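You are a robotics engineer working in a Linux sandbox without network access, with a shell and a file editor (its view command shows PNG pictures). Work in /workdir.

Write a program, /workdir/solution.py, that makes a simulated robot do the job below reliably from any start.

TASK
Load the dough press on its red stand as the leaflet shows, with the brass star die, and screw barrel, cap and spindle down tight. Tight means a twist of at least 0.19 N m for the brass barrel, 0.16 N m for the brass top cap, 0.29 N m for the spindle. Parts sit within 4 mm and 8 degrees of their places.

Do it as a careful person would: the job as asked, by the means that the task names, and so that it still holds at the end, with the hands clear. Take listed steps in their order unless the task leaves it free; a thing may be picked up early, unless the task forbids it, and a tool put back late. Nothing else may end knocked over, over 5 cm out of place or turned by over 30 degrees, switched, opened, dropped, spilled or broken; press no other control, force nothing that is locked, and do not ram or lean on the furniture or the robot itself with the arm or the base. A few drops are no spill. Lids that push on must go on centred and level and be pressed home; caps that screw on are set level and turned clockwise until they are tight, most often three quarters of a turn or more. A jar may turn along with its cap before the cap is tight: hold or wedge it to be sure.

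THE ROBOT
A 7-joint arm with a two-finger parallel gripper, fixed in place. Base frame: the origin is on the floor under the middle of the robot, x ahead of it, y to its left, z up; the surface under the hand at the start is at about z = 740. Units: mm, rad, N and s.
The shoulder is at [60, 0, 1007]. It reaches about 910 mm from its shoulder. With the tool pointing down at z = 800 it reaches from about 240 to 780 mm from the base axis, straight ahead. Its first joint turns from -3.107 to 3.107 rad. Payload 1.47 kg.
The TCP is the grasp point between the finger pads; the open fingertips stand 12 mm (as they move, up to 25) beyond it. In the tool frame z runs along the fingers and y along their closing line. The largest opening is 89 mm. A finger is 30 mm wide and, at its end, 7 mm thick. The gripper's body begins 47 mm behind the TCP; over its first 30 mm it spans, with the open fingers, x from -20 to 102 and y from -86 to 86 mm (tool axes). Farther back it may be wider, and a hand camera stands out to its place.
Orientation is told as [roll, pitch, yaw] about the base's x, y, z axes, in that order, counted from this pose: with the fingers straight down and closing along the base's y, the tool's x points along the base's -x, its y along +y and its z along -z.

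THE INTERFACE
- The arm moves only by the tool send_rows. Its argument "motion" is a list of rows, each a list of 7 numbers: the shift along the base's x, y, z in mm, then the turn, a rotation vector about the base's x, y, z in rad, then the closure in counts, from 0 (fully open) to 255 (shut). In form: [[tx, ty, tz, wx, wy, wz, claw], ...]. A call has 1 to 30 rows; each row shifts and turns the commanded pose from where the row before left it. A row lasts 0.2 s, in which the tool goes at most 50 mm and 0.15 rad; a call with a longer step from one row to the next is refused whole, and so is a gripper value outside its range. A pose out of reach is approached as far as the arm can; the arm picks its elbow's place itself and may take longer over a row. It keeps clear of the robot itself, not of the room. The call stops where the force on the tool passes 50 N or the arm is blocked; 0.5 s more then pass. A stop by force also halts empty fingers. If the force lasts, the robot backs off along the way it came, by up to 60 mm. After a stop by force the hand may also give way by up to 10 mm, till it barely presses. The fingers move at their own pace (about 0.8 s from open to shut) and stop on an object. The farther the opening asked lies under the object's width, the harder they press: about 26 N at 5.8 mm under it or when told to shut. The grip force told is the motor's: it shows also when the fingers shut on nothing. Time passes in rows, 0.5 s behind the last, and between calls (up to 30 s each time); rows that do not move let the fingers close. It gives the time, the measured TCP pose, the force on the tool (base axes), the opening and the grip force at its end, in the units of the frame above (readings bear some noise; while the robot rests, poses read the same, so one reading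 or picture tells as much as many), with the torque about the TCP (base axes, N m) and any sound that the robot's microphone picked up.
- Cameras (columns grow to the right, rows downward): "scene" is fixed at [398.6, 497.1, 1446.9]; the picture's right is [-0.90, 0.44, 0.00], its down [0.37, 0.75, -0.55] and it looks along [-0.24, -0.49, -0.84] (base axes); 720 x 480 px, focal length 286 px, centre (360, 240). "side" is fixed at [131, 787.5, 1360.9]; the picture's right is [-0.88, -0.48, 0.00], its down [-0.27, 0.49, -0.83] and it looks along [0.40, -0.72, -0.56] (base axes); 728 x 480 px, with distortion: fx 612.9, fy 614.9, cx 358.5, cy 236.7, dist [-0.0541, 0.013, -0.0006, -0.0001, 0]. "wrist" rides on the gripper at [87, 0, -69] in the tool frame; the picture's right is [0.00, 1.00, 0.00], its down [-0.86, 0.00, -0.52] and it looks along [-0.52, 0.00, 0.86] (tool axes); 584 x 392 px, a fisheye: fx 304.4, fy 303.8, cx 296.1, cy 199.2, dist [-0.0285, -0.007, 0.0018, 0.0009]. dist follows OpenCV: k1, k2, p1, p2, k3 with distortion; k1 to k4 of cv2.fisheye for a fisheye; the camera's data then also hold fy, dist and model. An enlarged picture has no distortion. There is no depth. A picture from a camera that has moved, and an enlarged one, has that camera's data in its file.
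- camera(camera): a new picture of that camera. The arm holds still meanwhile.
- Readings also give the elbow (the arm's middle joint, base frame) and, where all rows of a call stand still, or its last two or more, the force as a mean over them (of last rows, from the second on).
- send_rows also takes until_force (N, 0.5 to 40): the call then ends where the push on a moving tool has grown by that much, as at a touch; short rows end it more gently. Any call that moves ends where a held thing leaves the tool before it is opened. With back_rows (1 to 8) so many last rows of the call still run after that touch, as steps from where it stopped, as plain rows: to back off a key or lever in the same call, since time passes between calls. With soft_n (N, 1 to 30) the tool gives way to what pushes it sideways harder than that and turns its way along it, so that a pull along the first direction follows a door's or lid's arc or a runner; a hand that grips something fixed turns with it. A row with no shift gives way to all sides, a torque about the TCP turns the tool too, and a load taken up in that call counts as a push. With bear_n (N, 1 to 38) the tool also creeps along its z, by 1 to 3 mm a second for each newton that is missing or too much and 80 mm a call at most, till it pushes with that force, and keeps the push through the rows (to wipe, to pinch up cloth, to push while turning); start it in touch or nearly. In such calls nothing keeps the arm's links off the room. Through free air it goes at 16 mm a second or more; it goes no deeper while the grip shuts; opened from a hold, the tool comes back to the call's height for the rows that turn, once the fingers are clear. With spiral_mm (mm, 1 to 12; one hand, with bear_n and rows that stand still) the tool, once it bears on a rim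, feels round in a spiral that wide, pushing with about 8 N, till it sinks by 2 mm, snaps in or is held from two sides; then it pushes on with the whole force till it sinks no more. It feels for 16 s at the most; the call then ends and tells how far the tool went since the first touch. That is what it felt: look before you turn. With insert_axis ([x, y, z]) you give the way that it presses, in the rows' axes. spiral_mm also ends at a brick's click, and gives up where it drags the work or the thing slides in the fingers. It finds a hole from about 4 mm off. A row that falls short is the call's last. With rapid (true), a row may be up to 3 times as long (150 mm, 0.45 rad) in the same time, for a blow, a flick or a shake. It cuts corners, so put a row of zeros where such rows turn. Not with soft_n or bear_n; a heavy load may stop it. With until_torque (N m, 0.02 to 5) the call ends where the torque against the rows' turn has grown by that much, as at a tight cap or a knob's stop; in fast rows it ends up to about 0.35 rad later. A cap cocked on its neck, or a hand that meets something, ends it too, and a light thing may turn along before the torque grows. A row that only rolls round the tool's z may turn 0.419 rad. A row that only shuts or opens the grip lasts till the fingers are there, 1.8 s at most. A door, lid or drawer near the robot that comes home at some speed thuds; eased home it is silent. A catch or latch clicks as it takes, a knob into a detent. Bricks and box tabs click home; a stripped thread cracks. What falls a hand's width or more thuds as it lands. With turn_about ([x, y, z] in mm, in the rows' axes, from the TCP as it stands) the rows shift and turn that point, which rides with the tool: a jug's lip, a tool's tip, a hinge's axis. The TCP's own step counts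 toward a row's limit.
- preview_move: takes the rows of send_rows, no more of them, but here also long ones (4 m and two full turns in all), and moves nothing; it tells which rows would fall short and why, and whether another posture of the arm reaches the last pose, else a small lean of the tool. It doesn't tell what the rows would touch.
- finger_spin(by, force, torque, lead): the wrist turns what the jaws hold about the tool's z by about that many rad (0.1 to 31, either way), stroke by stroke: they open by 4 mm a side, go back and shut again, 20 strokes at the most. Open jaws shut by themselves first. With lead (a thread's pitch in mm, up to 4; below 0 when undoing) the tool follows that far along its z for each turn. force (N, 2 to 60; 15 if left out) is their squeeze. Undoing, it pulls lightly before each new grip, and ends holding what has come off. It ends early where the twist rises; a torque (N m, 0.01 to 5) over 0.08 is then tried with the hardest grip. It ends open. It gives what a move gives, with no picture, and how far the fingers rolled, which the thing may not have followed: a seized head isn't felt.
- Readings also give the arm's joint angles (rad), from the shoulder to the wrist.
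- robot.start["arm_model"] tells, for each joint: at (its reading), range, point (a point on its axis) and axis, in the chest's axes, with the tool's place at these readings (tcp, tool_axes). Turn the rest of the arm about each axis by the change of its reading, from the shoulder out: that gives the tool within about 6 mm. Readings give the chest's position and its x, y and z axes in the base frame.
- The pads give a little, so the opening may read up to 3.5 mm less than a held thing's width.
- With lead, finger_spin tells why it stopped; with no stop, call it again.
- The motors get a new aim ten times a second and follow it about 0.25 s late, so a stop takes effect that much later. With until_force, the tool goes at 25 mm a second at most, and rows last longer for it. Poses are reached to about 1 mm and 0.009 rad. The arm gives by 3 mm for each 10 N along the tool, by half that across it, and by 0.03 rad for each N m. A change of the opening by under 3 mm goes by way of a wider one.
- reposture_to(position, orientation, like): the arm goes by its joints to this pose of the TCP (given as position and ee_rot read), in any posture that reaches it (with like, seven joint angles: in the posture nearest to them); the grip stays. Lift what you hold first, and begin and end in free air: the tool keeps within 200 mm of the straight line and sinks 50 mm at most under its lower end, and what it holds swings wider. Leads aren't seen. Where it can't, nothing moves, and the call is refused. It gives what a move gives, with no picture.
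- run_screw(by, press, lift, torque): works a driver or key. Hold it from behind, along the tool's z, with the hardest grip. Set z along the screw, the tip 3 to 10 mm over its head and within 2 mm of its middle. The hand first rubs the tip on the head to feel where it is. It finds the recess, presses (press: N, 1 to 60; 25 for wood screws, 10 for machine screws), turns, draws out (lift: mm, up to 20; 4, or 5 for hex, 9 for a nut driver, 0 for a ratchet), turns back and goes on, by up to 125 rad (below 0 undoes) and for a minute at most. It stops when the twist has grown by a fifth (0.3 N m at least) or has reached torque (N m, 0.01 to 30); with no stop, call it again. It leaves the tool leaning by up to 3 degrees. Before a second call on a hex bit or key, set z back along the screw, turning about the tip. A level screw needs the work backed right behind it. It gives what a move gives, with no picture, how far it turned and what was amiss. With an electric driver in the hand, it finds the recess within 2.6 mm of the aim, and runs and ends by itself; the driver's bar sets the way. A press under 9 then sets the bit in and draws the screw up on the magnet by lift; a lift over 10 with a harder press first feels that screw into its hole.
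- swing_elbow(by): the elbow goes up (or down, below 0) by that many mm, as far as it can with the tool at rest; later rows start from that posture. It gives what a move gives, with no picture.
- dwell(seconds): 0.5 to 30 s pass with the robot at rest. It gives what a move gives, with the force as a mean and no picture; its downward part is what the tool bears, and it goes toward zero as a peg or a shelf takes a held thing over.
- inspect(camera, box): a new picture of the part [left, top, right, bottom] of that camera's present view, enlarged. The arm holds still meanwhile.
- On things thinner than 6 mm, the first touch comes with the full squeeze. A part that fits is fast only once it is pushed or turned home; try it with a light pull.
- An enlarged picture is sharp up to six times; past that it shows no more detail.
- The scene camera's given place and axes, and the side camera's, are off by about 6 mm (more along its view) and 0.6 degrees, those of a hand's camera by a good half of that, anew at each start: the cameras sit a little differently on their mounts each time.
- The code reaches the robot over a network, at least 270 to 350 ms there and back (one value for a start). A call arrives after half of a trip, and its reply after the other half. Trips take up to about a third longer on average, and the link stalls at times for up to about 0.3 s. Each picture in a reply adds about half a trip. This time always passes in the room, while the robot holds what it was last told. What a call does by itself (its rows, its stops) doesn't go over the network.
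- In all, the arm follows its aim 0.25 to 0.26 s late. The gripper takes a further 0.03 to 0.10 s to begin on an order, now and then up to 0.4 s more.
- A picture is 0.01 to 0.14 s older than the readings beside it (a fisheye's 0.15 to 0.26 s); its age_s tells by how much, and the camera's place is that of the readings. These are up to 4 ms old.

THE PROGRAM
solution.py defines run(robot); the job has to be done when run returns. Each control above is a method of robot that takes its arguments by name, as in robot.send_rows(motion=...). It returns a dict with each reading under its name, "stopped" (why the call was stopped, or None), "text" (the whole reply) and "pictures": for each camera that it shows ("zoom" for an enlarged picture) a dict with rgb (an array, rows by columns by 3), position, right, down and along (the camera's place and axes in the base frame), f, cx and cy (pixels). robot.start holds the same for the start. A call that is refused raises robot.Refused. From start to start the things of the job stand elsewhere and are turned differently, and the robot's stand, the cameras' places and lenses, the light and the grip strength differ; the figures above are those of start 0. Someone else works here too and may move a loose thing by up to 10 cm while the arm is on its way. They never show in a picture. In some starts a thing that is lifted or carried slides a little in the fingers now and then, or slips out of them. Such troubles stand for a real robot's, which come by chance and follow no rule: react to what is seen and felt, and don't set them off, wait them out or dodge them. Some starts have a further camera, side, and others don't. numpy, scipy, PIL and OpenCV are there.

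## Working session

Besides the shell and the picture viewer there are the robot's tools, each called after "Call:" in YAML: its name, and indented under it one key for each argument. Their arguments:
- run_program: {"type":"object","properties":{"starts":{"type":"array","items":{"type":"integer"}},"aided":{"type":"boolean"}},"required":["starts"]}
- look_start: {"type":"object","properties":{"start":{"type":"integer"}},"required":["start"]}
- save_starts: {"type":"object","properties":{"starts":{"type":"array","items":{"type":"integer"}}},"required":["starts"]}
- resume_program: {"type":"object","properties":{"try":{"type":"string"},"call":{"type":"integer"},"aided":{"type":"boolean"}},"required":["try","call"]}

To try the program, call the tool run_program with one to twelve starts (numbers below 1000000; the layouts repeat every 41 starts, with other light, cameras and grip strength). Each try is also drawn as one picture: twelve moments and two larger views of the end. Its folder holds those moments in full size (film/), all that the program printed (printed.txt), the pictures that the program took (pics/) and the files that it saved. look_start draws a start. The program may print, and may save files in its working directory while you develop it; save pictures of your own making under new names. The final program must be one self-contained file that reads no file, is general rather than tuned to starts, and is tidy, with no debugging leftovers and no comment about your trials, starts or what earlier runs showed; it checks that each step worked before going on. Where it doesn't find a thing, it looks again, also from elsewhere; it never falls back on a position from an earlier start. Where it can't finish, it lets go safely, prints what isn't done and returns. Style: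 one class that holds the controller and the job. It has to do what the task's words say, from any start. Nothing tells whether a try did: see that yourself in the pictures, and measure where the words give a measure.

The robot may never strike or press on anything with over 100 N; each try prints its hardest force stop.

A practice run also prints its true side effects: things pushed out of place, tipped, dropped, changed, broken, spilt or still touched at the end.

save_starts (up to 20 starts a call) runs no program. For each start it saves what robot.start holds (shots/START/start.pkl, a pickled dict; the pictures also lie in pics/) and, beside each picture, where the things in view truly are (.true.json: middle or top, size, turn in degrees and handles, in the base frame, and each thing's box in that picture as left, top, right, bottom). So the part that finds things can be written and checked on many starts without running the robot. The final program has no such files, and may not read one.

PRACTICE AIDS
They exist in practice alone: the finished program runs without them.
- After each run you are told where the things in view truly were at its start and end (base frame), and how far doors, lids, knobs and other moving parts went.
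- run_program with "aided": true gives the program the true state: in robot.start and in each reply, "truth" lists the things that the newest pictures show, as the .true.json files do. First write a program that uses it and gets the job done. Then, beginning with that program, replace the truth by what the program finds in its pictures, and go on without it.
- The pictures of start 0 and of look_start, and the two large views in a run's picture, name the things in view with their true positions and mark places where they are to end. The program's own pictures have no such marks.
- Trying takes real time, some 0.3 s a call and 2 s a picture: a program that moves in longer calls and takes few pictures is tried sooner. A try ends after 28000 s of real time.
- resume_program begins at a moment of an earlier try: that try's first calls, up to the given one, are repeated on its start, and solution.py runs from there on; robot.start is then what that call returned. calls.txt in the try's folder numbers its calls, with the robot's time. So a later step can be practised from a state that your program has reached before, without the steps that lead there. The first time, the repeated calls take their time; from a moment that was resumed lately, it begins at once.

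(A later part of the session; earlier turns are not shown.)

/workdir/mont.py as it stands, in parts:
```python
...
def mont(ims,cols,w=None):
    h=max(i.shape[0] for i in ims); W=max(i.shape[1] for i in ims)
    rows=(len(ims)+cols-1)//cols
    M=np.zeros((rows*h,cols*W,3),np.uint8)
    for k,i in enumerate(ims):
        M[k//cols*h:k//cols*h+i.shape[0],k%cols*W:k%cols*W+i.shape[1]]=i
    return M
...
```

```bash
cat /tmp/bash_jobs.1000/e8c0847df125/stdout | tail -40; cat /tmp/bash_jobs.1000/e8c0847df125/stderr | tail; cat /tmp/bash_jobs.1000/e8c0847df125/rc; ps aux | grep python | head; cd /workdir; ls; wc src/*.py
```

```text
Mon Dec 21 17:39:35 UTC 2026
agent     1856  0.0  0.0   4320  2664 ?        S    17:50   0:00 grep python
base.py
dev.py
he1.npy
lst.py
m1.npy
meas.py
mech.py
mech_head.py
mont.py
pics
runs
sh.sh
shots
solution.py
src
start0
t.py
v
zm.py
  104   316  2601 src/a_geom.py
   99   645  5222 src/b_shapes.py
  197  1311 10220 src/c_view.py
   63   371  2719 src/d_find.py
  463  2643 20762 totalcat: /tmp/bash_jobs.1000/e8c0847df125/rc: No such file or directory
```

```bash
cd /workdir; cat src/a_geom.py src/b_shapes.py
```

```text
"""Loads the dough press: die, barrel, dough, piston, cap and spindle, in the leaflet's order.

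Parts are found by colour in the hand camera's pictures and then measured by fitting their
outlines to the edges in close views. Units are mm, rad, N and N m, in the base frame.
"""
from dataclasses import dataclass

import cv2
import numpy as np
from scipy import ndimage
from scipy.spatial.transform import Rotation

UP = np.array([0.0, 0.0, 1.0])
TOOL_DOWN = np.diag([-1.0, 1.0, -1.0])
TABLE = 740.0


# ---------------------------------------------------------------- geometry

def norm(v):
    return float(np.linalg.norm(v))


def unit(v):
    v = np.asarray(v, float)
    return v / np.maximum(np.linalg.norm(v, axis=-1, keepdims=True), 1e-9)


def wrap(angle):
    return (angle + np.pi) % (2 * np.pi) - np.pi


def turn(vector):
    return Rotation.from_rotvec(vector).as_matrix()


def turn_vector(matrix):
    return Rotation.from_matrix(matrix).as_rotvec()


def heading(angle):
    return np.array([np.cos(angle), np.sin(angle), 0.0])


def angle_between(a, b):
    return float(np.arctan2(norm(np.cross(a, b)), np.dot(a, b)))


def swing(a, b):
    """The shortest turn that takes direction a to direction b, as a rotation vector."""
    axis = np.cross(a, b)
    if norm(axis) < 1e-9:
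        axis = np.cross(a, [0.6, 0.8, 0.0])
    return unit(axis) * angle_between(a, b)


def tool_axes(yaw, back=UP):
    """The tool's axes at this yaw, with its back leaning towards the given direction."""
    return turn(swing(UP, unit(back))) @ turn(UP * yaw) @ TOOL_DOWN


def yaw_and_lean(axes):
    lean = swing(UP, -axes[:, 2])
    level = turn(-lean) @ axes @ TOOL_DOWN
    return float(np.arctan2(level[1, 0], level[0, 0])), lean


@dataclass
class Pose:
    """A place and a set of axes. A part's place is the middle of its foot, its z its own axis."""
    p: np.ndarray
    R: np.ndarray

    @property
    def axis(self):
        return self.R[:, 2]

    @property
    def tilt(self):
        return angle_between(self.axis, UP)

    def at(self, local):
        return self.p + np.asarray(local, float) @ self.R.T

    def along(self, height):
        return self.p + self.axis * height

    def local(self, points):
        return (np.asarray(points, float) - self.p) @ self.R

    def shifted(self, shift):
        return Pose(self.p + shift, self.R)

    def inverse(self):
        return Pose(-self.p @ self.R, self.R.T)

    def __matmul__(self, other):
        return Pose(self.at(other.p), self.R @ other.R)


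def upright(place):
    return Pose(np.array(place, float), np.eye(3))


# ---------------------------------------------------------------- the parts' shapes

class Turned:
    """A body of revolution: its section, the circles that show as edges and its plain walls."""
    CELL = 0.25

    def __init__(self, section, rings, walls, place=None):
        self.rings, self.walls = rings, walls
        self.place = place or upright([0, 0, 0])
        self.section = np.array(section, float)
        self.low = self.section[:, 1].min() - 1
        size = (self.section.max(0) - [0, self.low]) / self.CELL + 8
        solid = np.zeros((int(size[1]), int(size[0])), np.uint8)
        cv2.fillPoly(solid, [np.round((self.section - [0, self.low]) / self.CELL).astype(np.int32)], 1)
        self.solid = cv2.erode(solid, np.ones((5, 5), np.uint8)) > 0

    def holds(self, points):
        q = self.place.local(points)
        row = np.clip((q[..., 2] - self.low) / self.CELL, 0, self.solid.shape[0] - 1).astype(int)
        col = np.clip(np.hypot(q[..., 0], q[..., 1]) / self.CELL, 0, self.solid.shape[1] - 1).astype(int)
        return self.solid[row, col]

    def edges(self, eye, spacing):
        """Points on the rings and on the walls' outlines as seen from eye, and their tangents."""
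        eye = self.place.local(eye)
        points, tangents = [], []
        for radius, height in self.rings:
            a = np.linspace(0, 2 * np.pi, max(int(2 * np.pi * radius / spacing), 8), endpoint=False)
            points.append(np.c_[radius * np.cos(a), radius * np.sin(a), np.full(len(a), height)])
            tangents.append(np.c_[-np.sin(a), np.cos(a), np.zeros(len(a))])
        away = np.hypot(eye[0], eye[1])
        for radius, low, high in self.walls:
            if away > 2 * radius:
                seen = (high - low) * away / norm(eye)
                heights = np.linspace(low, high, int(seen / spacing) + 3)[1:-1]
                for side in (-1, 1):
                    foot = radius * heading(np.arctan2(eye[1], eye[0]) + side * np.arccos(radius / away))
                    points.append(foot + np.outer(heights, UP))
                    tangents.append(np.tile(UP, (len(heights), 1)))
        return self.place.at(np.vstack(points)), np.vstack(tangents) @ self.place.R.T

    def skin(self, spacing):
        """Points all over the surface."""
        points = []
        for a, b in zip(self.section, np.roll(self.section, -1, 0)):
            for radius, height in np.linspace(a, b, int(norm(b - a) / spacing) + 1, endpoint=False):
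                if radius > 0:
                    angles = np.linspace(0, 2 * np.pi, int(2 * np.pi * radius / spacing) + 4, endpoint=False)
                    points += [radius * heading(angle) + UP * height for angle in angles]
        return self.place.at(points)


class Shape:
    """A part, made of one or more bodies of revolution."""
    SIGHT = np.r_[np.arange(1.0, 12.0), np.arange(12.0, 100.0, 2.5)]

    def __init__(self, name, *bodies):
        self.name, self.bodies = name, bodies
        self.skin = np.vstack([body.skin(4.0) for body in bodies])
        self.height = self.skin[:, 2].max()
        self.radius = np.hypot(self.skin[:, 0], self.skin[:, 1]).max()
        self.middle = UP * self.height / 2
        self.reach = np.linalg.norm(self.skin - self.middle, axis=1).max()

    def outline(self, pose, eye, spacing):
        """The edge points that the part itself doesn't hide from eye, in its own frame."""
        eye = pose.local(eye)
        points, tangents = map(np.vstack, zip(*(body.edges(eye, spacing) for body in self.bodies)))
        sight = points[:, None] + unit(eye - points)[:, None] * self.SIGHT[:, None]
        seen = ~np.any([body.holds(sight).any(1) for body in self.bodies], axis=0)
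        return points[seen], tangents[seen]


NECK = Shape("neck", Turned(
    [(19, -8), (25.2, -8), (25.2, 11.3), (24.55, 12), (19.9, 12), (19, 11.1)],
    rings=[(24.55, 12), (19.9, 12)], walls=[]))
DIE = Shape("brass star die", Turned(
    [(0, 0), (18, 0), (18, 4), (23.5, 4), (23.5, 11.4), (22.9, 12), (0, 12)],
    rings=[(23.1, 12), (23.5, 4.4)], walls=[(23.5, 4, 12)]))
BARREL = Shape("brass barrel", Turned(
    [(25.7, 0), (29.3, 0), (29.3, 18), (25, 24), (25, 94), (22, 94), (22, 18), (25.7, 18)],
    rings=[(24.6, 94), (22.4, 94), (29.2, 0.5)], walls=[(25, 25, 92), (29.3, 0, 17)]))
DOUGH = Shape("dough roll", Turned(
    [(0, 0), (15.5, 0), (19, 4), (19, 44), (15.5, 48), (0, 48)],
    rings=[(15.5, 48), (19, 44), (19, 4)], walls=[(19, 4, 44)]))
PISTON = Shape("white piston", Turned(
    [(0, 0), (20.5, 0), (20.5, 12), (8, 12), (8, 26), (0, 26)],
    rings=[(20.2, 12), (20.2, 0.5), (7.7, 25.7)], walls=[(20.5, 0, 12), (8, 12, 26)]))
CAP = Shape("brass top cap", Turned(
    [(25.6, 0), (28.8, 0), (28.8, 17), (11, 17), (11, 25), (6.3, 25), (6.3, 12), (25.6, 12)],
    rings=[(28.2, 17), (28.6, 0.5), (10.7, 25), (7, 25), (11, 17)], walls=[(28.8, 0, 17)]))
SPINDLE = Shape("spindle", Turned(
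    [(0, 0), (6, 0), (6, 74), (9, 74), (9, 92), (0, 92)],
    rings=[(8.6, 91.7)], walls=[(6, 42, 73)]), Turned(
    [(0, -32), (7, -32), (8, -31), (8, 31), (7, 32), (0, 32)],
    rings=[(7.5, -31.5), (7.5, 31.5)], walls=[(8, -31, -9), (8, 9, 31)],
    place=Pose(UP * 83, turn([0, np.pi / 2, 0]))))
```

```bash
cd /workdir; cat src/c_view.py src/d_find.py
```

```text
# ---------------------------------------------------------------- pictures

class Lens:
    """A camera's place and optics. mount is the hand camera's measured offset, kept up to date."""

    def __init__(self, picture, mount=None):
        self.given = Pose(np.array(picture["position"], float),
                          np.array([picture[key] for key in ("right", "down", "along")], float).T)
        self.mount = np.zeros(6) if mount is None else mount
        self.focal = np.array([picture["f"], picture.get("fy", picture["f"])], float)
        self.centre = np.array([picture["cx"], picture["cy"]], float)
        self.model, self.dist = picture.get("model"), picture.get("dist")
        self.size = np.array(picture["rgb"].shape[1::-1])

    @property
    def pose(self):
        return self.given @ Pose(self.mount[:3], turn(self.mount[3:]))

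    def pixel(self, local):
        x, y, z = np.moveaxis(local, -1, 0)
        k = self.dist
        if self.model == "fisheye":
            off = np.hypot(x, y) + 1e-9
            t = np.arctan2(off, z)
            scale = t * (1 + k[0] * t ** 2 + k[1] * t ** 4 + k[2] * t ** 6 + k[3] * t ** 8) / off
            scale = np.where(t < 1.3, scale, 1e3 / off)
        else:
            scale = 1 / np.maximum(z, 1e-3)
            if self.model:
                r2 = np.minimum((x * x + y * y) * scale ** 2, 2.0)
                scale = scale * (1 + k[0] * r2 + k[1] * r2 ** 2)
        return self.centre + self.focal * np.stack([x * scale, y * scale], -1)

    def project(self, points):
        return self.pixel(self.pose.local(points))

    def shows(self, pixels, margin=2):
        return np.all((pixels >= margin) & (pixels <= self.size - 1 - margin), axis=-1)

    def scale(self, point):
        """Pixels to the mm at this point."""
        probe = point + unit(np.cross(point - self.given.p, self.given.R[:, 1]))
        return norm(self.project(probe) - self.project(point))


def sample(image, pixels):
    """The image at these pixels, which come as rows by columns by 2."""
    pixels = np.clip(pixels, -9, 9999).astype(np.float32)
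    return cv2.remap(image, pixels[..., 0], pixels[..., 1], cv2.INTER_LINEAR, borderMode=cv2.BORDER_REPLICATE)


class View(Lens):
    """A picture, with its edges worked out so that a change of colour counts more than a shadow."""
    BINS = 8

    def __init__(self, picture, mount=None, blur=1.2):
        super().__init__(picture, mount)
        self.rgb = cv2.GaussianBlur(picture["rgb"].astype(np.float32), (0, 0), blur)
        red, green, blue = np.moveaxis(np.log(self.rgb + 20), -1, 0)
        self.tone = np.dstack([(red + green + blue) / 3, (red + green) / 2 - blue, 1.5 * (red - green)])
        self.blur = blur
        self.maps = {}

    def edge_maps(self, step, slack):
        """For each direction, how surely an edge runs that way within slack pixels."""
        if (step, slack) not in self.maps:
            tone = self.tone if step == 1 else cv2.GaussianBlur(self.tone, (0, 0), 0.4 * step)[::step, ::step]
            gx, gy = (cv2.Sobel(tone, cv2.CV_32F, *order) / 8 for order in ((1, 0), (0, 1)))
            xx, xy, yy = (gx * gx).sum(2), (gx * gy).sum(2), (gy * gy).sum(2)
            strength = np.sqrt(np.hypot(xx - yy, 2 * xy))
            direction = np.arctan2(2 * xy, xx - yy) / 2
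            rows, cols = np.indices(strength.shape)
            here, across = np.dstack([cols, rows]), np.dstack([np.cos(direction), np.sin(direction)])
            crest = (strength >= sample(strength, here + across)) & (strength >= sample(strength, here - across))
            sure = np.clip((strength - 0.01) / 0.04, 0, 1) * crest
            size = int(np.ceil(slack))
            maps = []
            for k in range(self.BINS):
                own = (sure * np.clip(1.6 - np.abs(wrap(2 * direction - 2 * np.pi * k / self.BINS)) / 0.7, 0, 1))
                own = own.astype(np.float32)
                spread = own.copy()
                for grown in range(1, size + 1):
                    kernel = cv2.getStructuringElement(cv2.MORPH_ELLIPSE, (2 * grown + 1,) * 2)
                    spread = np.maximum(spread, cv2.dilate(own, kernel) * (1 - 0.5 * (grown / (size + 0.5)) ** 2))
                maps.append(spread)
            self.maps[step, slack] = np.array(maps)
        return self.maps[step, slack]

    def outline(self, shape, pose, spacing, hidden=None):
        """The shape's edge points in this view: in its own frame, in pixels, and their normals."""
        points, tangents = shape.outline(pose, self.pose.p, spacing)
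        if hidden:
            keep = ~hidden(pose.at(points), self.pose.p)
            points, tangents = points[keep], tangents[keep]
        pixels = self.project(pose.at(points))
        run = unit(self.project(pose.at(points + 0.2 * tangents)) - pixels)
        return points, pixels, np.c_[run[:, 1], -run[:, 0]]

    def nearest_edges(self, pixels, normals, reach):
        """How far along each normal the likeliest edge lies, and how sure that edge is."""
        steps = np.arange(-np.ceil(reach) - 1, np.ceil(reach) + 1.1, 0.5)
        line = pixels[:, None] + normals[:, None] * steps[:, None]
        beside = 1.5 * normals[:, None, ::-1] * [1, -1]
        before, on, after = (sample(self.tone, line + side * beside) for side in (-1, 0, 1))
        slope = np.linalg.norm(np.gradient(before + on + after, axis=1), axis=2) * 2 / 3
        drift = np.linalg.norm(after - before, axis=2) / 3
        inner = slope[:, 1:-1]
        crest = (inner >= slope[:, :-2]) & (inner > slope[:, 2:]) & (inner > 1.8 * drift[:, 1:-1])
        merit = crest * inner / (inner + 0.04) * np.exp(-(steps[1:-1] / reach) ** 2)
        rows, best = np.arange(len(pixels)), merit.argmax(1) + 1
        left, top, right = (slope[rows, best + k] for k in (-1, 0, 1))
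        offset = steps[best] + 0.25 * np.clip((right - left) / np.maximum(2 * top - left - right, 1e-9), -1, 1)
        sure = np.clip((top - 0.006) / 0.014, 0, 1) * crest[rows, best - 1] * self.shows(pixels)
        return offset, sure


@dataclass
class Fit:
    """A measured pose, with the share of the outline that the pictures bear out."""
    pose: Pose
    support: float


def fit_outline(shape, pose, views, reaches=(3, 2, 1.2, 0.8, 0.5), level=False, hidden=None, mount=None):
    """Moves the pose till the shape's outline lies on the edges in all views.

    With level, the shape's axis stays as it is. With mount, the hand camera's offset is fitted too.
    """
    spread = np.r_[[30.0] * 3, [1e-5 if level else 0.5] * 2, 0.5, [4.0] * 3, [0.007] * 3]
    count = 6 if mount is None else 12
    support = 0.0
    for reach in reaches:
        rows, misses, weights, agreed, limits = [], [], [], [], []
        centre = pose.at(shape.middle)
        for view in views:
            scale = view.scale(centre)
            points, pixels, normals = view.outline(shape, pose, max(1.5, 2.5 / scale), hidden)
            if len(points) < 8:
                return Fit(pose, 0.0)
            offset, sure = view.nearest_edges(pixels, normals, max(reach * scale, 1.5))
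            camera, world = view.pose, pose.at(points)
            local = camera.local(world)
            pull = np.stack([((view.pixel(local + d) - pixels) * normals).sum(1) for d in np.eye(3) * 0.05], 1) * 20
            push = pull @ camera.R.T
            rows.append(np.c_[push, np.cross(world - centre, push), -pull, -np.cross(local, pull)][:, :count])
            misses.append(offset)
            weights.append(sure)
            limits.append(np.full(len(offset), max(0.4 * reach * scale, 0.7)))
            agreed.append(np.mean(sure * (np.abs(offset) < max(0.45 * scale, 0.8))))
        jacobian, miss, weight, limit = np.vstack(rows), *map(np.concatenate, (misses, weights, limits))
        prior = np.zeros(count) if mount is None else np.r_[np.zeros(6), -mount]
        stiffness = np.diag(25 / spread[:count] ** 2)
        change = np.zeros(count)
        for _ in range(4):
            trust = weight / (1 + ((miss - jacobian @ change) / limit) ** 2)
            weighted = jacobian.T * trust
            change = np.linalg.solve(weighted @ jacobian + stiffness, weighted @ miss + stiffness @ prior)
        rotation = turn(change[3:6])
        pose = Pose(centre + change[:3] + rotation @ (pose.p - centre), rotation @ pose.R)
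        if mount is not None:
            mount += change[6:]
        support = float(np.mean(agreed))
    return Fit(pose, support)


def search_outline(shape, guesses, view, span, keep=6, hidden=None):
    """Slides each guessed pose over the picture by up to span mm; gives the best (score, pose)."""
    camera = view.pose
    scale = view.scale(guesses[0].at(shape.middle))
    step = max(1, int(round(0.8 * scale)))
    maps = view.edge_maps(step, 2 if scale > 1 else 1)
    half = int(span * scale / step) + 1
    maps = np.pad(maps, ((0, 0), (2 * half,) * 2, (2 * half,) * 2))
    found = []
    for guess in guesses:
        _, pixels, normals = view.outline(shape, guess, max(3.5, 3 / scale), hidden)
        bins = np.round(np.arctan2(normals[:, 1], normals[:, 0]) * view.BINS / np.pi).astype(int) % view.BINS
        corners = np.round(np.clip(pixels, -1e4, 1e4) / step).astype(int) + half
        score = np.zeros((2 * half + 1,) * 2, np.float32)
        for (col, row), k in zip(corners, bins):
            patch = maps[k, max(row, 0):row + 2 * half + 1, max(col, 0):col + 2 * half + 1]
            if patch.shape == score.shape:
                score += patch
        row, col = np.unravel_index(score.argmax(), score.shape)
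        found.append((float(score[row, col]) / max(len(bins), 1), guess, (np.array([col, row]) - half) * step))
    best = []
    for score, guess, shift in sorted(found, key=lambda entry: -entry[0])[:keep]:
        centre = guess.at(shape.middle)
        goal, slide = view.project(centre) + shift, np.zeros(3)
        free = np.eye(3)[:2] if abs(unit(centre - camera.p)[2]) > 0.3 else camera.R.T[:2]
        for _ in range(3):
            now = view.project(centre + slide)
            slide += np.linalg.solve((view.project(centre + slide + free) - now).T, goal - now) @ free
        best.append((score, guess.shifted(slide)))
    return best


# ---------------------------------------------------------------- finding things in wide pictures

PLATE_TOP = TABLE + 62
PLATE = np.array([36.0, 60.0])


def ground_grid(centre, half, cell):
    steps = np.arange(-half, half + 1e-6, cell)
    return np.dstack([*np.meshgrid(centre[0] + steps, centre[1] + steps, indexing="ij"), np.zeros((len(steps),) * 2)])


def on_plane(view, image, grid, height, outside=0.0):
    """The image laid out on the level plane at this height."""
    pixels = view.project(grid + UP * height)
    return np.where(view.shows(pixels), sample(image, pixels), outside).astype(np.float32)


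def peaks(score, grid, apart, least):
    """The places where the score has a summit, the highest first, as (score, place)."""
    size = 2 * int(apart / (grid[1, 0, 0] - grid[0, 0, 0])) + 1
    rows, cols = np.nonzero((score >= ndimage.maximum_filter(score, size)) & (score > least))
    found = []
    for k in np.argsort(-score[rows, cols]):
        place = grid[rows[k], cols[k]]
        if all(norm(place - other) > apart for _, other in found):
            found.append((float(score[rows[k], cols[k]]), place))
    return found


def redness(view):
    red, green, blue = np.moveaxis(np.log(view.rgb + 20), -1, 0)
    return np.clip((red - green - 0.8 * np.maximum(green - blue, 0) - 0.15) / 0.2, 0, 1)


def stand_scores(view, grid):
    """For each place, how much it looks like a red plate with the neck on it, and the plate's yaw."""
    cell = grid[1, 0, 0] - grid[0, 0, 0]
    local = ground_grid([0, 0], cell * (78 // cell), cell)
    off = np.linalg.norm(local, axis=2)
    red = redness(view)

    def mean(image, where):
        return cv2.filter2D(image, -1, (where / where.sum()).astype(np.float32))

    plate, top = on_plane(view, red, grid, PLATE_TOP), on_plane(view, red, grid, PLATE_TOP + NECK.height, 1.0)
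    ring = 1 - mean(top, np.abs(off - 22.3) < 2.6)
    bore = mean(top, off < 14)
    yaws = np.arange(0, np.pi, np.pi / 24)
    shapes = []
    for yaw in yaws:
        beyond = (np.abs(local @ turn(UP * yaw))[..., :2] - PLATE).max(2)
        shapes.append(mean(plate, (beyond < -2) & (off > 31)) - 0.6 * mean(plate, (beyond > 3) & (beyond < 14)))
    return np.max(shapes, axis=0).clip(0) * ring * (0.6 + 0.4 * bore), yaws[np.argmax(shapes, axis=0)]


def stand_candidates(views):
    """Where the stand may be, the likeliest first, as (score, pose of the neck's foot)."""
    grid = ground_grid([200, 0], 780, 3)
    maps = [stand_scores(view, grid) for view in views]
    total = sum(cv2.GaussianBlur(cv2.dilate(score, np.ones((7, 7))), (0, 0), 2) for score, _ in maps)
    return [(score, place + UP * PLATE_TOP) for score, place in peaks(total, grid, 50, 0.12)]
```

```bash
cd /workdir; cat dev.py mech_head.py mech.py sh.sh lst.py zm.py t.py
```

```text
import glob,pickle,json,time,sys,os
for f in sorted(glob.glob('/workdir/src/[a-e]_*.py')): exec(compile(open(f).read(),f,'exec'))
from mont import mont
np.set_printoptions(suppress=True,precision=3,linewidth=170)
def lz(f): return list(pickle.load(open(f,'rb'))['pictures'].values())[0]
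def draw(view,shape,pose,im=None,z=1,col=(255,0,255),hidden=None):
    if im is None: im=cv2.resize(np.clip(view.rgb,0,255).astype(np.uint8)[:,:,::-1],None,fx=z,fy=z,interpolation=cv2.INTER_CUBIC).copy()
    for u in view.outline(shape,pose,2.5,hidden)[1]:
        if np.all(np.abs(u)<5000): cv2.circle(im,tuple(np.round(((u+.5)*z-.5)*16).astype(int)),14,col,-1,cv2.LINE_AA,4)
    return im
def loadpic(path):
    d=json.load(open(path[:-4]+'.json')); d['rgb']=cv2.imread(path)[:,:,::-1].copy(); return d
def tilts(shape,xy,angles=(0,.2,.4),z=741):
    out=[]
    for t in angles:
        for a in np.arange(1 if t==0 else 8 if t<.3 else 12)*2*np.pi/(8 if t<.3 else 12):
            R=turn(heading(a)*t); c=R@shape.middle
            out.append(Pose(np.array([xy[0]-c[0],xy[1]-c[1],z-(shape.skin@R.T)[:,2].min()]),R))
    return out
import pickle
def tip(w): return 12.4+np.sqrt(55**2-(w/2-9)**2)-42.04
def cnt(w): return int(np.clip(round((88.7-w)/88.7*255),0,255))
def tilts(shape,xy,angles=(0,.2,.4),z=741):
    out=[]
    for t in angles:
        for a in np.arange(1 if t==0 else 8 if t<.3 else 12)*2*np.pi/(8 if t<.3 else 12):
            R=turn(heading(a)*t); c=R@shape.middle
            out.append(Pose(np.array([xy[0]-c[0],xy[1]-c[1],z-(shape.skin@R.T)[:,2].min()]),R))
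    return out
class M:
    def __init__(s,robot):
        s.r=robot; s.last=robot.start; s.claw=0; s.mount=np.zeros(6); s.n=0; s.quiet=True
        s.wrist=None
    @property
    def T(s): return Pose(np.array(s.last['position'],float),Rotation.from_euler('xyz',s.last['ee_rot']).as_matrix()@TOOL_DOWN)
    def note(s,res,tag='',loud=False):
        if 'position' in res: s.last=res
        t=[l for l in res['text'].split('\n') if not l.startswith(('chest','elbow','joints allow','joint angles'))]
        if loud or res['stopped'] or 'sound' in res['text']: print('>>',tag,'|','; '.join(t).replace('wrist_','').replace('position','p')[:900])
        return res
    def rows(s,rows,tag='rows',**kw):
        return s.note(s.r.send_rows(motion=[[float(v) for v in r]+[s.claw] for r in rows],**kw),tag,bool(kw))
    def go(s,p,R=None,step=30,**kw):
        T=s.T; R=T.R if R is None else R; p=np.array(p,float); p0=T.p
        y0,l0=yaw_and_lean(T.R); y1,l1=yaw_and_lean(R)
        w0=p0-T.axis*200; w1=p-R[:,2]*200
        dy=wrap(y1-y0)
        j=s.last['joint angles'][6]+wrap(np.arctan2(w1[1],w1[0]-60)-np.arctan2(w0[1],w0[0]-60))-dy
        dy+=j-wrap(j)
        n=int(max(1,np.ceil(norm(p-p0)/step),np.ceil((abs(dy)+norm(l1-l0))/.14)))
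        Rs=[turn(l0+(l1-l0)*k/n)@turn([0,0,y0+dy*k/n])@TOOL_DOWN for k in range(n+1)]
        rows=[[*((p-p0)/n),*turn_vector(Rs[k+1]@Rs[k].T)] for k in range(n)]+[[0]*6]*2
        while rows:
            res=s.rows(rows[:30],'go',**kw); rows=rows[30:]
            if res['stopped']: break
        return res
    def fine(s,p,R=None,tol=.5):
        s.go(p,R)
        for k in range(6):
            if norm((s.T.p-p)[:2])<tol: break
            s.go(p,R)
    def grip(s,w):
        s.claw=cnt(w); return s.note(s.rows([[0]*6],'grip'),'grip',w==0)
    def zoom(s,P,rad,name=None):
        T=s.T; c=dict(f=304.4,fy=303.8,cx=296.1,cy=199.2,dist=[-0.0285,-0.007,0.0018,0.0009],model='fisheye',rgb=np.zeros((392,584,3)),position=T.at([87,0,-69]),right=T.R@[0,1,0],down=T.R@[-0.8557,0,-0.5175],along=T.R@[-0.5175,0,0.8557])
        L=Lens(c); u=L.project(P); h=max(rad*L.scale(P),20)
        r=s.r.inspect(camera='wrist',box=[int(max(0,u[0]-h)),int(max(0,u[1]-h)),int(min(584,u[0]+h)),int(min(392,u[1]+h))])
        r['tool']=(T.p,T.R); r['opening']=s.last['opening']; s.truth={t['name']:t for t in r['truth']}
        if name: pickle.dump(r,open(name+'.pkl','wb'))
        return View(r['pictures']['zoom'],s.mount)
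    def side(s,P,rad):
        s.sidepic=getattr(s,'sidepic',None) or s.r.camera(camera='side')['pictures']['side']; L=Lens(s.sidepic); u=L.project(P); h=max(rad*L.scale(P),25)
        r=s.r.inspect(camera='side',box=[int(u[0]-h),int(u[1]-h),int(u[0]+h),int(u[1]+h)])
        print('   truth',[(t['name'],t['centre'],t['yaw'],t['tilt']) for t in r['truth'] if norm(np.array(t['centre'][:2])-P[:2])<30])
    def natural(s,p,yaw):
        az=np.arctan2(p[1],p[0]-60)
        return s.note(s.r.reposture_to(position=[float(v) for v in p],orientation=[0.,0.,float(wrap(yaw))],like=[float(az),-0.1,0.,1.8,0.,1.4,float(wrap(az-np.pi-yaw))]),'repost')
    def calibrate(s,N):
        V=[]
        for k,(yaw,ax,d) in enumerate(((-1,UP,80),(-2.4,[-0.3,-.3,0.92],120),(-3.7,UP,160),(-4.7,[0,-0.4,0.92],80),(-5.2,UP,80))):
            R=tool_axes(yaw,ax); s.go(N-R@[0,0,d],R); V.append(s.zoom(N,45,f'neck{k}'))
            if k==0:
                p=search_outline(NECK,[upright(N-UP*12)],V[0],30)[0][1]; N=p.along(12)
        f=fit_outline(NECK,p,V,reaches=(8,6,4,3,2,1,.6,.5,.5),level=True,mount=s.mount); print(f.pose.p,f.support,s.mount); return f.pose.along(12)
    def measure(s,sh,xy,yaw):
        V=[]; P=np.array([*xy,745+sh.height/2]); z=max(s.T.p[2],960)
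        s.go([*s.T.p[:2],z]); s.go([*xy,z],tool_axes(yaw)); V.append(s.zoom(P,sh.reach+15,sh.name+'0'))
        s.go([*xy,745+sh.height+50],tool_axes(yaw)); V.append(s.zoom(P,sh.reach+15,sh.name+'1'))
        G=tilts(sh,xy) if sh is not SPINDLE else [Pose(np.array([*xy,750.]),turn(UP*a)) for a in np.arange(12)*np.pi/12]
        b=max([fit_outline(sh,p,V) for _,p in search_outline(sh,G,V[1],15)],key=lambda f:f.support)
        print(sh.name,b.pose.at(sh.middle).round(1),round(np.degrees(b.pose.tilt),1),round(b.support,2)); return b.pose
    def pick(s,sh,pose,tiph,w,yaw,lift):
        R=tool_axes(yaw,pose.axis if pose.tilt>.07 else UP); p=pose.along(tiph)-R[:,2]*tip(w)
        s.grip(w+16); s.go(p-R[:,2]*45,R); s.fine(p,R,.8); s.grip(0); held=s.T.inverse()@pose
        s.go([*p[:2],p[2]+30],R,step=10); s.go([*p[:2],lift],tool_axes(yaw),step=20); return held
    def inhand(s,sh,held):
        T=s.T; v=s.zoom((T@held).at(sh.middle),sh.reach+10,sh.name+'_h')
        f=fit_outline(sh,T@held,[v],reaches=(6,4,3,2,1,.6,.5)); h=T.inverse()@f.pose
        print('inhand',sh.name,held.p.round(1),h.p.round(1),h.axis.round(3),round(f.support,2),s.last['opening']); return h
def run(robot):
    m=M(robot); m.mount[:]=[-.2,-2.01,-2.74,-4.39e-3,-2.33e-3,-9.6e-4]; N=np.array([620.05,120.4,814.5])
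    Y=-2.4; R=tool_axes(Y)
    def over(h,z):
        m.go([*N[:2],m.T.p[2]],R); m.fine(np.array([*N[:2],z])-R@h.p,R)
    m.note(robot.finger_spin(by=20,force=20,torque=0.3,lead=3),'spin',True); m.side(N+UP*30,70)
    m.claw=cnt(75); m.go(m.T.p+UP*70)
    p=m.measure(DOUGH,(476,-180),Y); h=m.pick(DOUGH,p,34,38,Y,970); h=m.inhand(DOUGH,h); over(h,903)
    m.rows([[0,0,-2,0,0,0]]*25,until_force=4); print('foot',(m.T@h).p); m.grip(50); m.go(m.T.p+UP*60); m.side(N+UP*50,70)
    p=m.measure(PISTON,(782,110),Y); h=m.pick(PISTON,p,13.5,16,Y,960); h=m.inhand(PISTON,h); over(h,903)
    m.rows([[0,0,-2,0,0,0]]*15,until_force=4); print('foot',(m.T@h).p); m.grip(26); m.go(m.T.p+UP*60); m.side(N+UP*50,70); m.zoom(N+UP*85,40,'top')
    p=m.measure(CAP,(759,-174),Y); h=m.pick(CAP,p,3,58,Y,960); h=m.inhand(CAP,h); over(h,903)
    m.rows([[0,0,-1.5,0,0,0]]*15,until_force=4); print('foot',(m.T@h).p); m.side(N+UP*80,70)
    m.note(robot.finger_spin(by=30,force=20,torque=0.26,lead=3),'spin',True); m.side(N+UP*80,70)
    m.claw=cnt(80); m.go(m.T.p+UP*70); m.zoom(N+UP*95,45,'capon')
    p=m.measure(SPINDLE,(690,-55),-3.)
    yaw=np.arctan2(p.R[1,0],p.R[0,0]); print('yaw',yaw)
    m.go(m.T.p+UP*30)
    Y=yaw if abs(wrap(yaw-np.pi))<np.pi/2 else yaw+np.pi; R=tool_axes(Y)
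    h=m.pick(SPINDLE,p,68,18,Y,1030); h=m.inhand(SPINDLE,h); over(h,918)
    m.rows([[0,0,-1.5,0,0,0]]*20,until_force=4); print('foot',(m.T@h).p); m.side(N+UP*120,70)
    m.note(robot.finger_spin(by=30,force=20,torque=0.42,lead=3),'spin',True); m.side(N+UP*120,70)
#!/bin/bash
# compact print of a run
sed -e 's/; q: \[[^]]*\]//' -e 's/ee_rot/r/' -e 's/; the commanded pose[^;]*//' -e 's/opening/o/' -e 's/grip_force/g/' -e 's/mean force/mf/' -e 's/>> //' "$@"
import pickle,json,glob,sys
for s in range(int(sys.argv[1]),int(sys.argv[2])):
    d=pickle.load(open(f'shots/{s}/start.pkl','rb')); P=d['pictures']
    print('==',s,d['position'],d['ee_rot'],d['joint angles'],d['chest position'],list(P), P['scene']['position'], P['scene']['f'],P['scene']['rgb'].shape,P['wrist']['f'],P['wrist']['rgb'].shape)
    seen={}
    for f in glob.glob(f'shots/{s}/pics/*.true.json'):
        for t in json.load(open(f))['things']: seen[t['name']]=t
    for n,t in sorted(seen.items()): print('   ',n,[int(v) for v in t['centre']],[int(v) for v in t['size']],t['yaw'],t['tilt'],t['foot_top_z'])
import cv2,glob,sys
from mont import mont
r=sys.argv[1]; f=[x for x in sorted(glob.glob(f'runs/{r}*/pics/*.png')) if '/000_' not in x]
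a=int(sys.argv[2]) if len(sys.argv)>2 else 0; b=int(sys.argv[3]) if len(sys.argv)>3 else 999
f=f[a:b]; ims=[]
for x in f:
    i=cv2.imread(x); s=400/max(i.shape[:2]); i=cv2.resize(i,None,fx=s,fy=s,interpolation=cv2.INTER_AREA); cv2.putText(i,x.split('/')[-1][:3],(3,15),0,.5,(0,255,255),1); ims.append(i)
cv2.imwrite('v/m1.png',mont(ims,min(5,len(ims)))); print(len(f))
from dev import *
S={}
for s in range(31):
    d=pickle.load(open(f'shots/{s}/start.pkl','rb')); t=time.time()
    V={k:View(p,blur=.5) for k,p in d['pictures'].items()}
    c=stand_candidates(list(V.values())); t=time.time()-t
    c2=stand_candidates([V['scene'],V['wrist']])
    T={}
    for f in glob.glob(f'shots/{s}/pics/*.true.json'):
        for x in json.load(open(f))['things']: T[x['name']]=x
    print(s,[(round(a,2),int(p[0]),int(p[1])) for a,p in c[:3]],[(round(a,2),int(p[0]),int(p[1])) for a,p in c2[:3]],round(t,1))
    S[s]=c[0][1]
pickle.dump(S,open('v/stands.pkl','wb'))
```

```bash
kill -- -$(cat /tmp/bash_jobs.1000/e8c0847df125/pid); sleep 1; cat /tmp/bash_jobs.1000/e8c0847df125/stdout; cd /workdir; python - <<'E'
import cv2,glob
from mont import mont
ims=[]
for s in range(12):
    i=cv2.imread(f'shots/{s}/pics/000_scene.png'); print(s,i.shape); i=cv2.resize(i,(600,400)); cv2.putText(i,str(s),(5,20),0,.7,(0,255,255),2); ims.append(i)
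cv2.imwrite('v/m1.png',mont(ims,3))
E
ls shots/0 shots/0/pics; ls runs; cat mont.py
```

```text
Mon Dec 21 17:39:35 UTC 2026
0 (480, 720, 3)
1 (480, 720, 3)
2 (480, 720, 3)
3 (480, 720, 3)
4 (480, 720, 3)
5 (480, 720, 3)
6 (480, 720, 3)
7 (480, 720, 3)
8 (480, 720, 3)
9 (480, 720, 3)
10 (480, 720, 3)
11 (480, 720, 3)
shots/0:
pics
start.pkl

shots/0/pics:
000_scene.json
000_scene.png
000_scene.true.json
000_side.json
000_side.png
000_side.true.json
000_wrist.json
000_wrist.png
000_wrist.true.json
003_start1
004_start1
005_start1
006_start1
007_start1
008_start3
009_start3
010_start3
011_start3
import pickle,cv2,numpy as np,sys
def mont(ims,cols,w=None):
    h=max(i.shape[0] for i in ims); W=max(i.shape[1] for i in ims)
    rows=(len(ims)+cols-1)//cols
    M=np.zeros((rows*h,cols*W,3),np.uint8)
    for k,i in enumerate(ims):
        M[k//cols*h:k//cols*h+i.shape[0],k%cols*W:k%cols*W+i.shape[1]]=i
    return M
if __name__=='__main__':
    cam=sys.argv[1]; ims=[]
    for s in sys.argv[2:]:
        d=pickle.load(open(f'shots/{s}/start.pkl','rb'))
        if cam not in d['pictures']: continue
        im=d['pictures'][cam]['rgb'][:,:,::-1].copy(); cv2.putText(im,s,(5,25),0,0.9,(0,255,255),2); ims.append(im)
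    cv2.imwrite('v/m.png',mont(ims,2 if len(ims)<=4 else 3))
```

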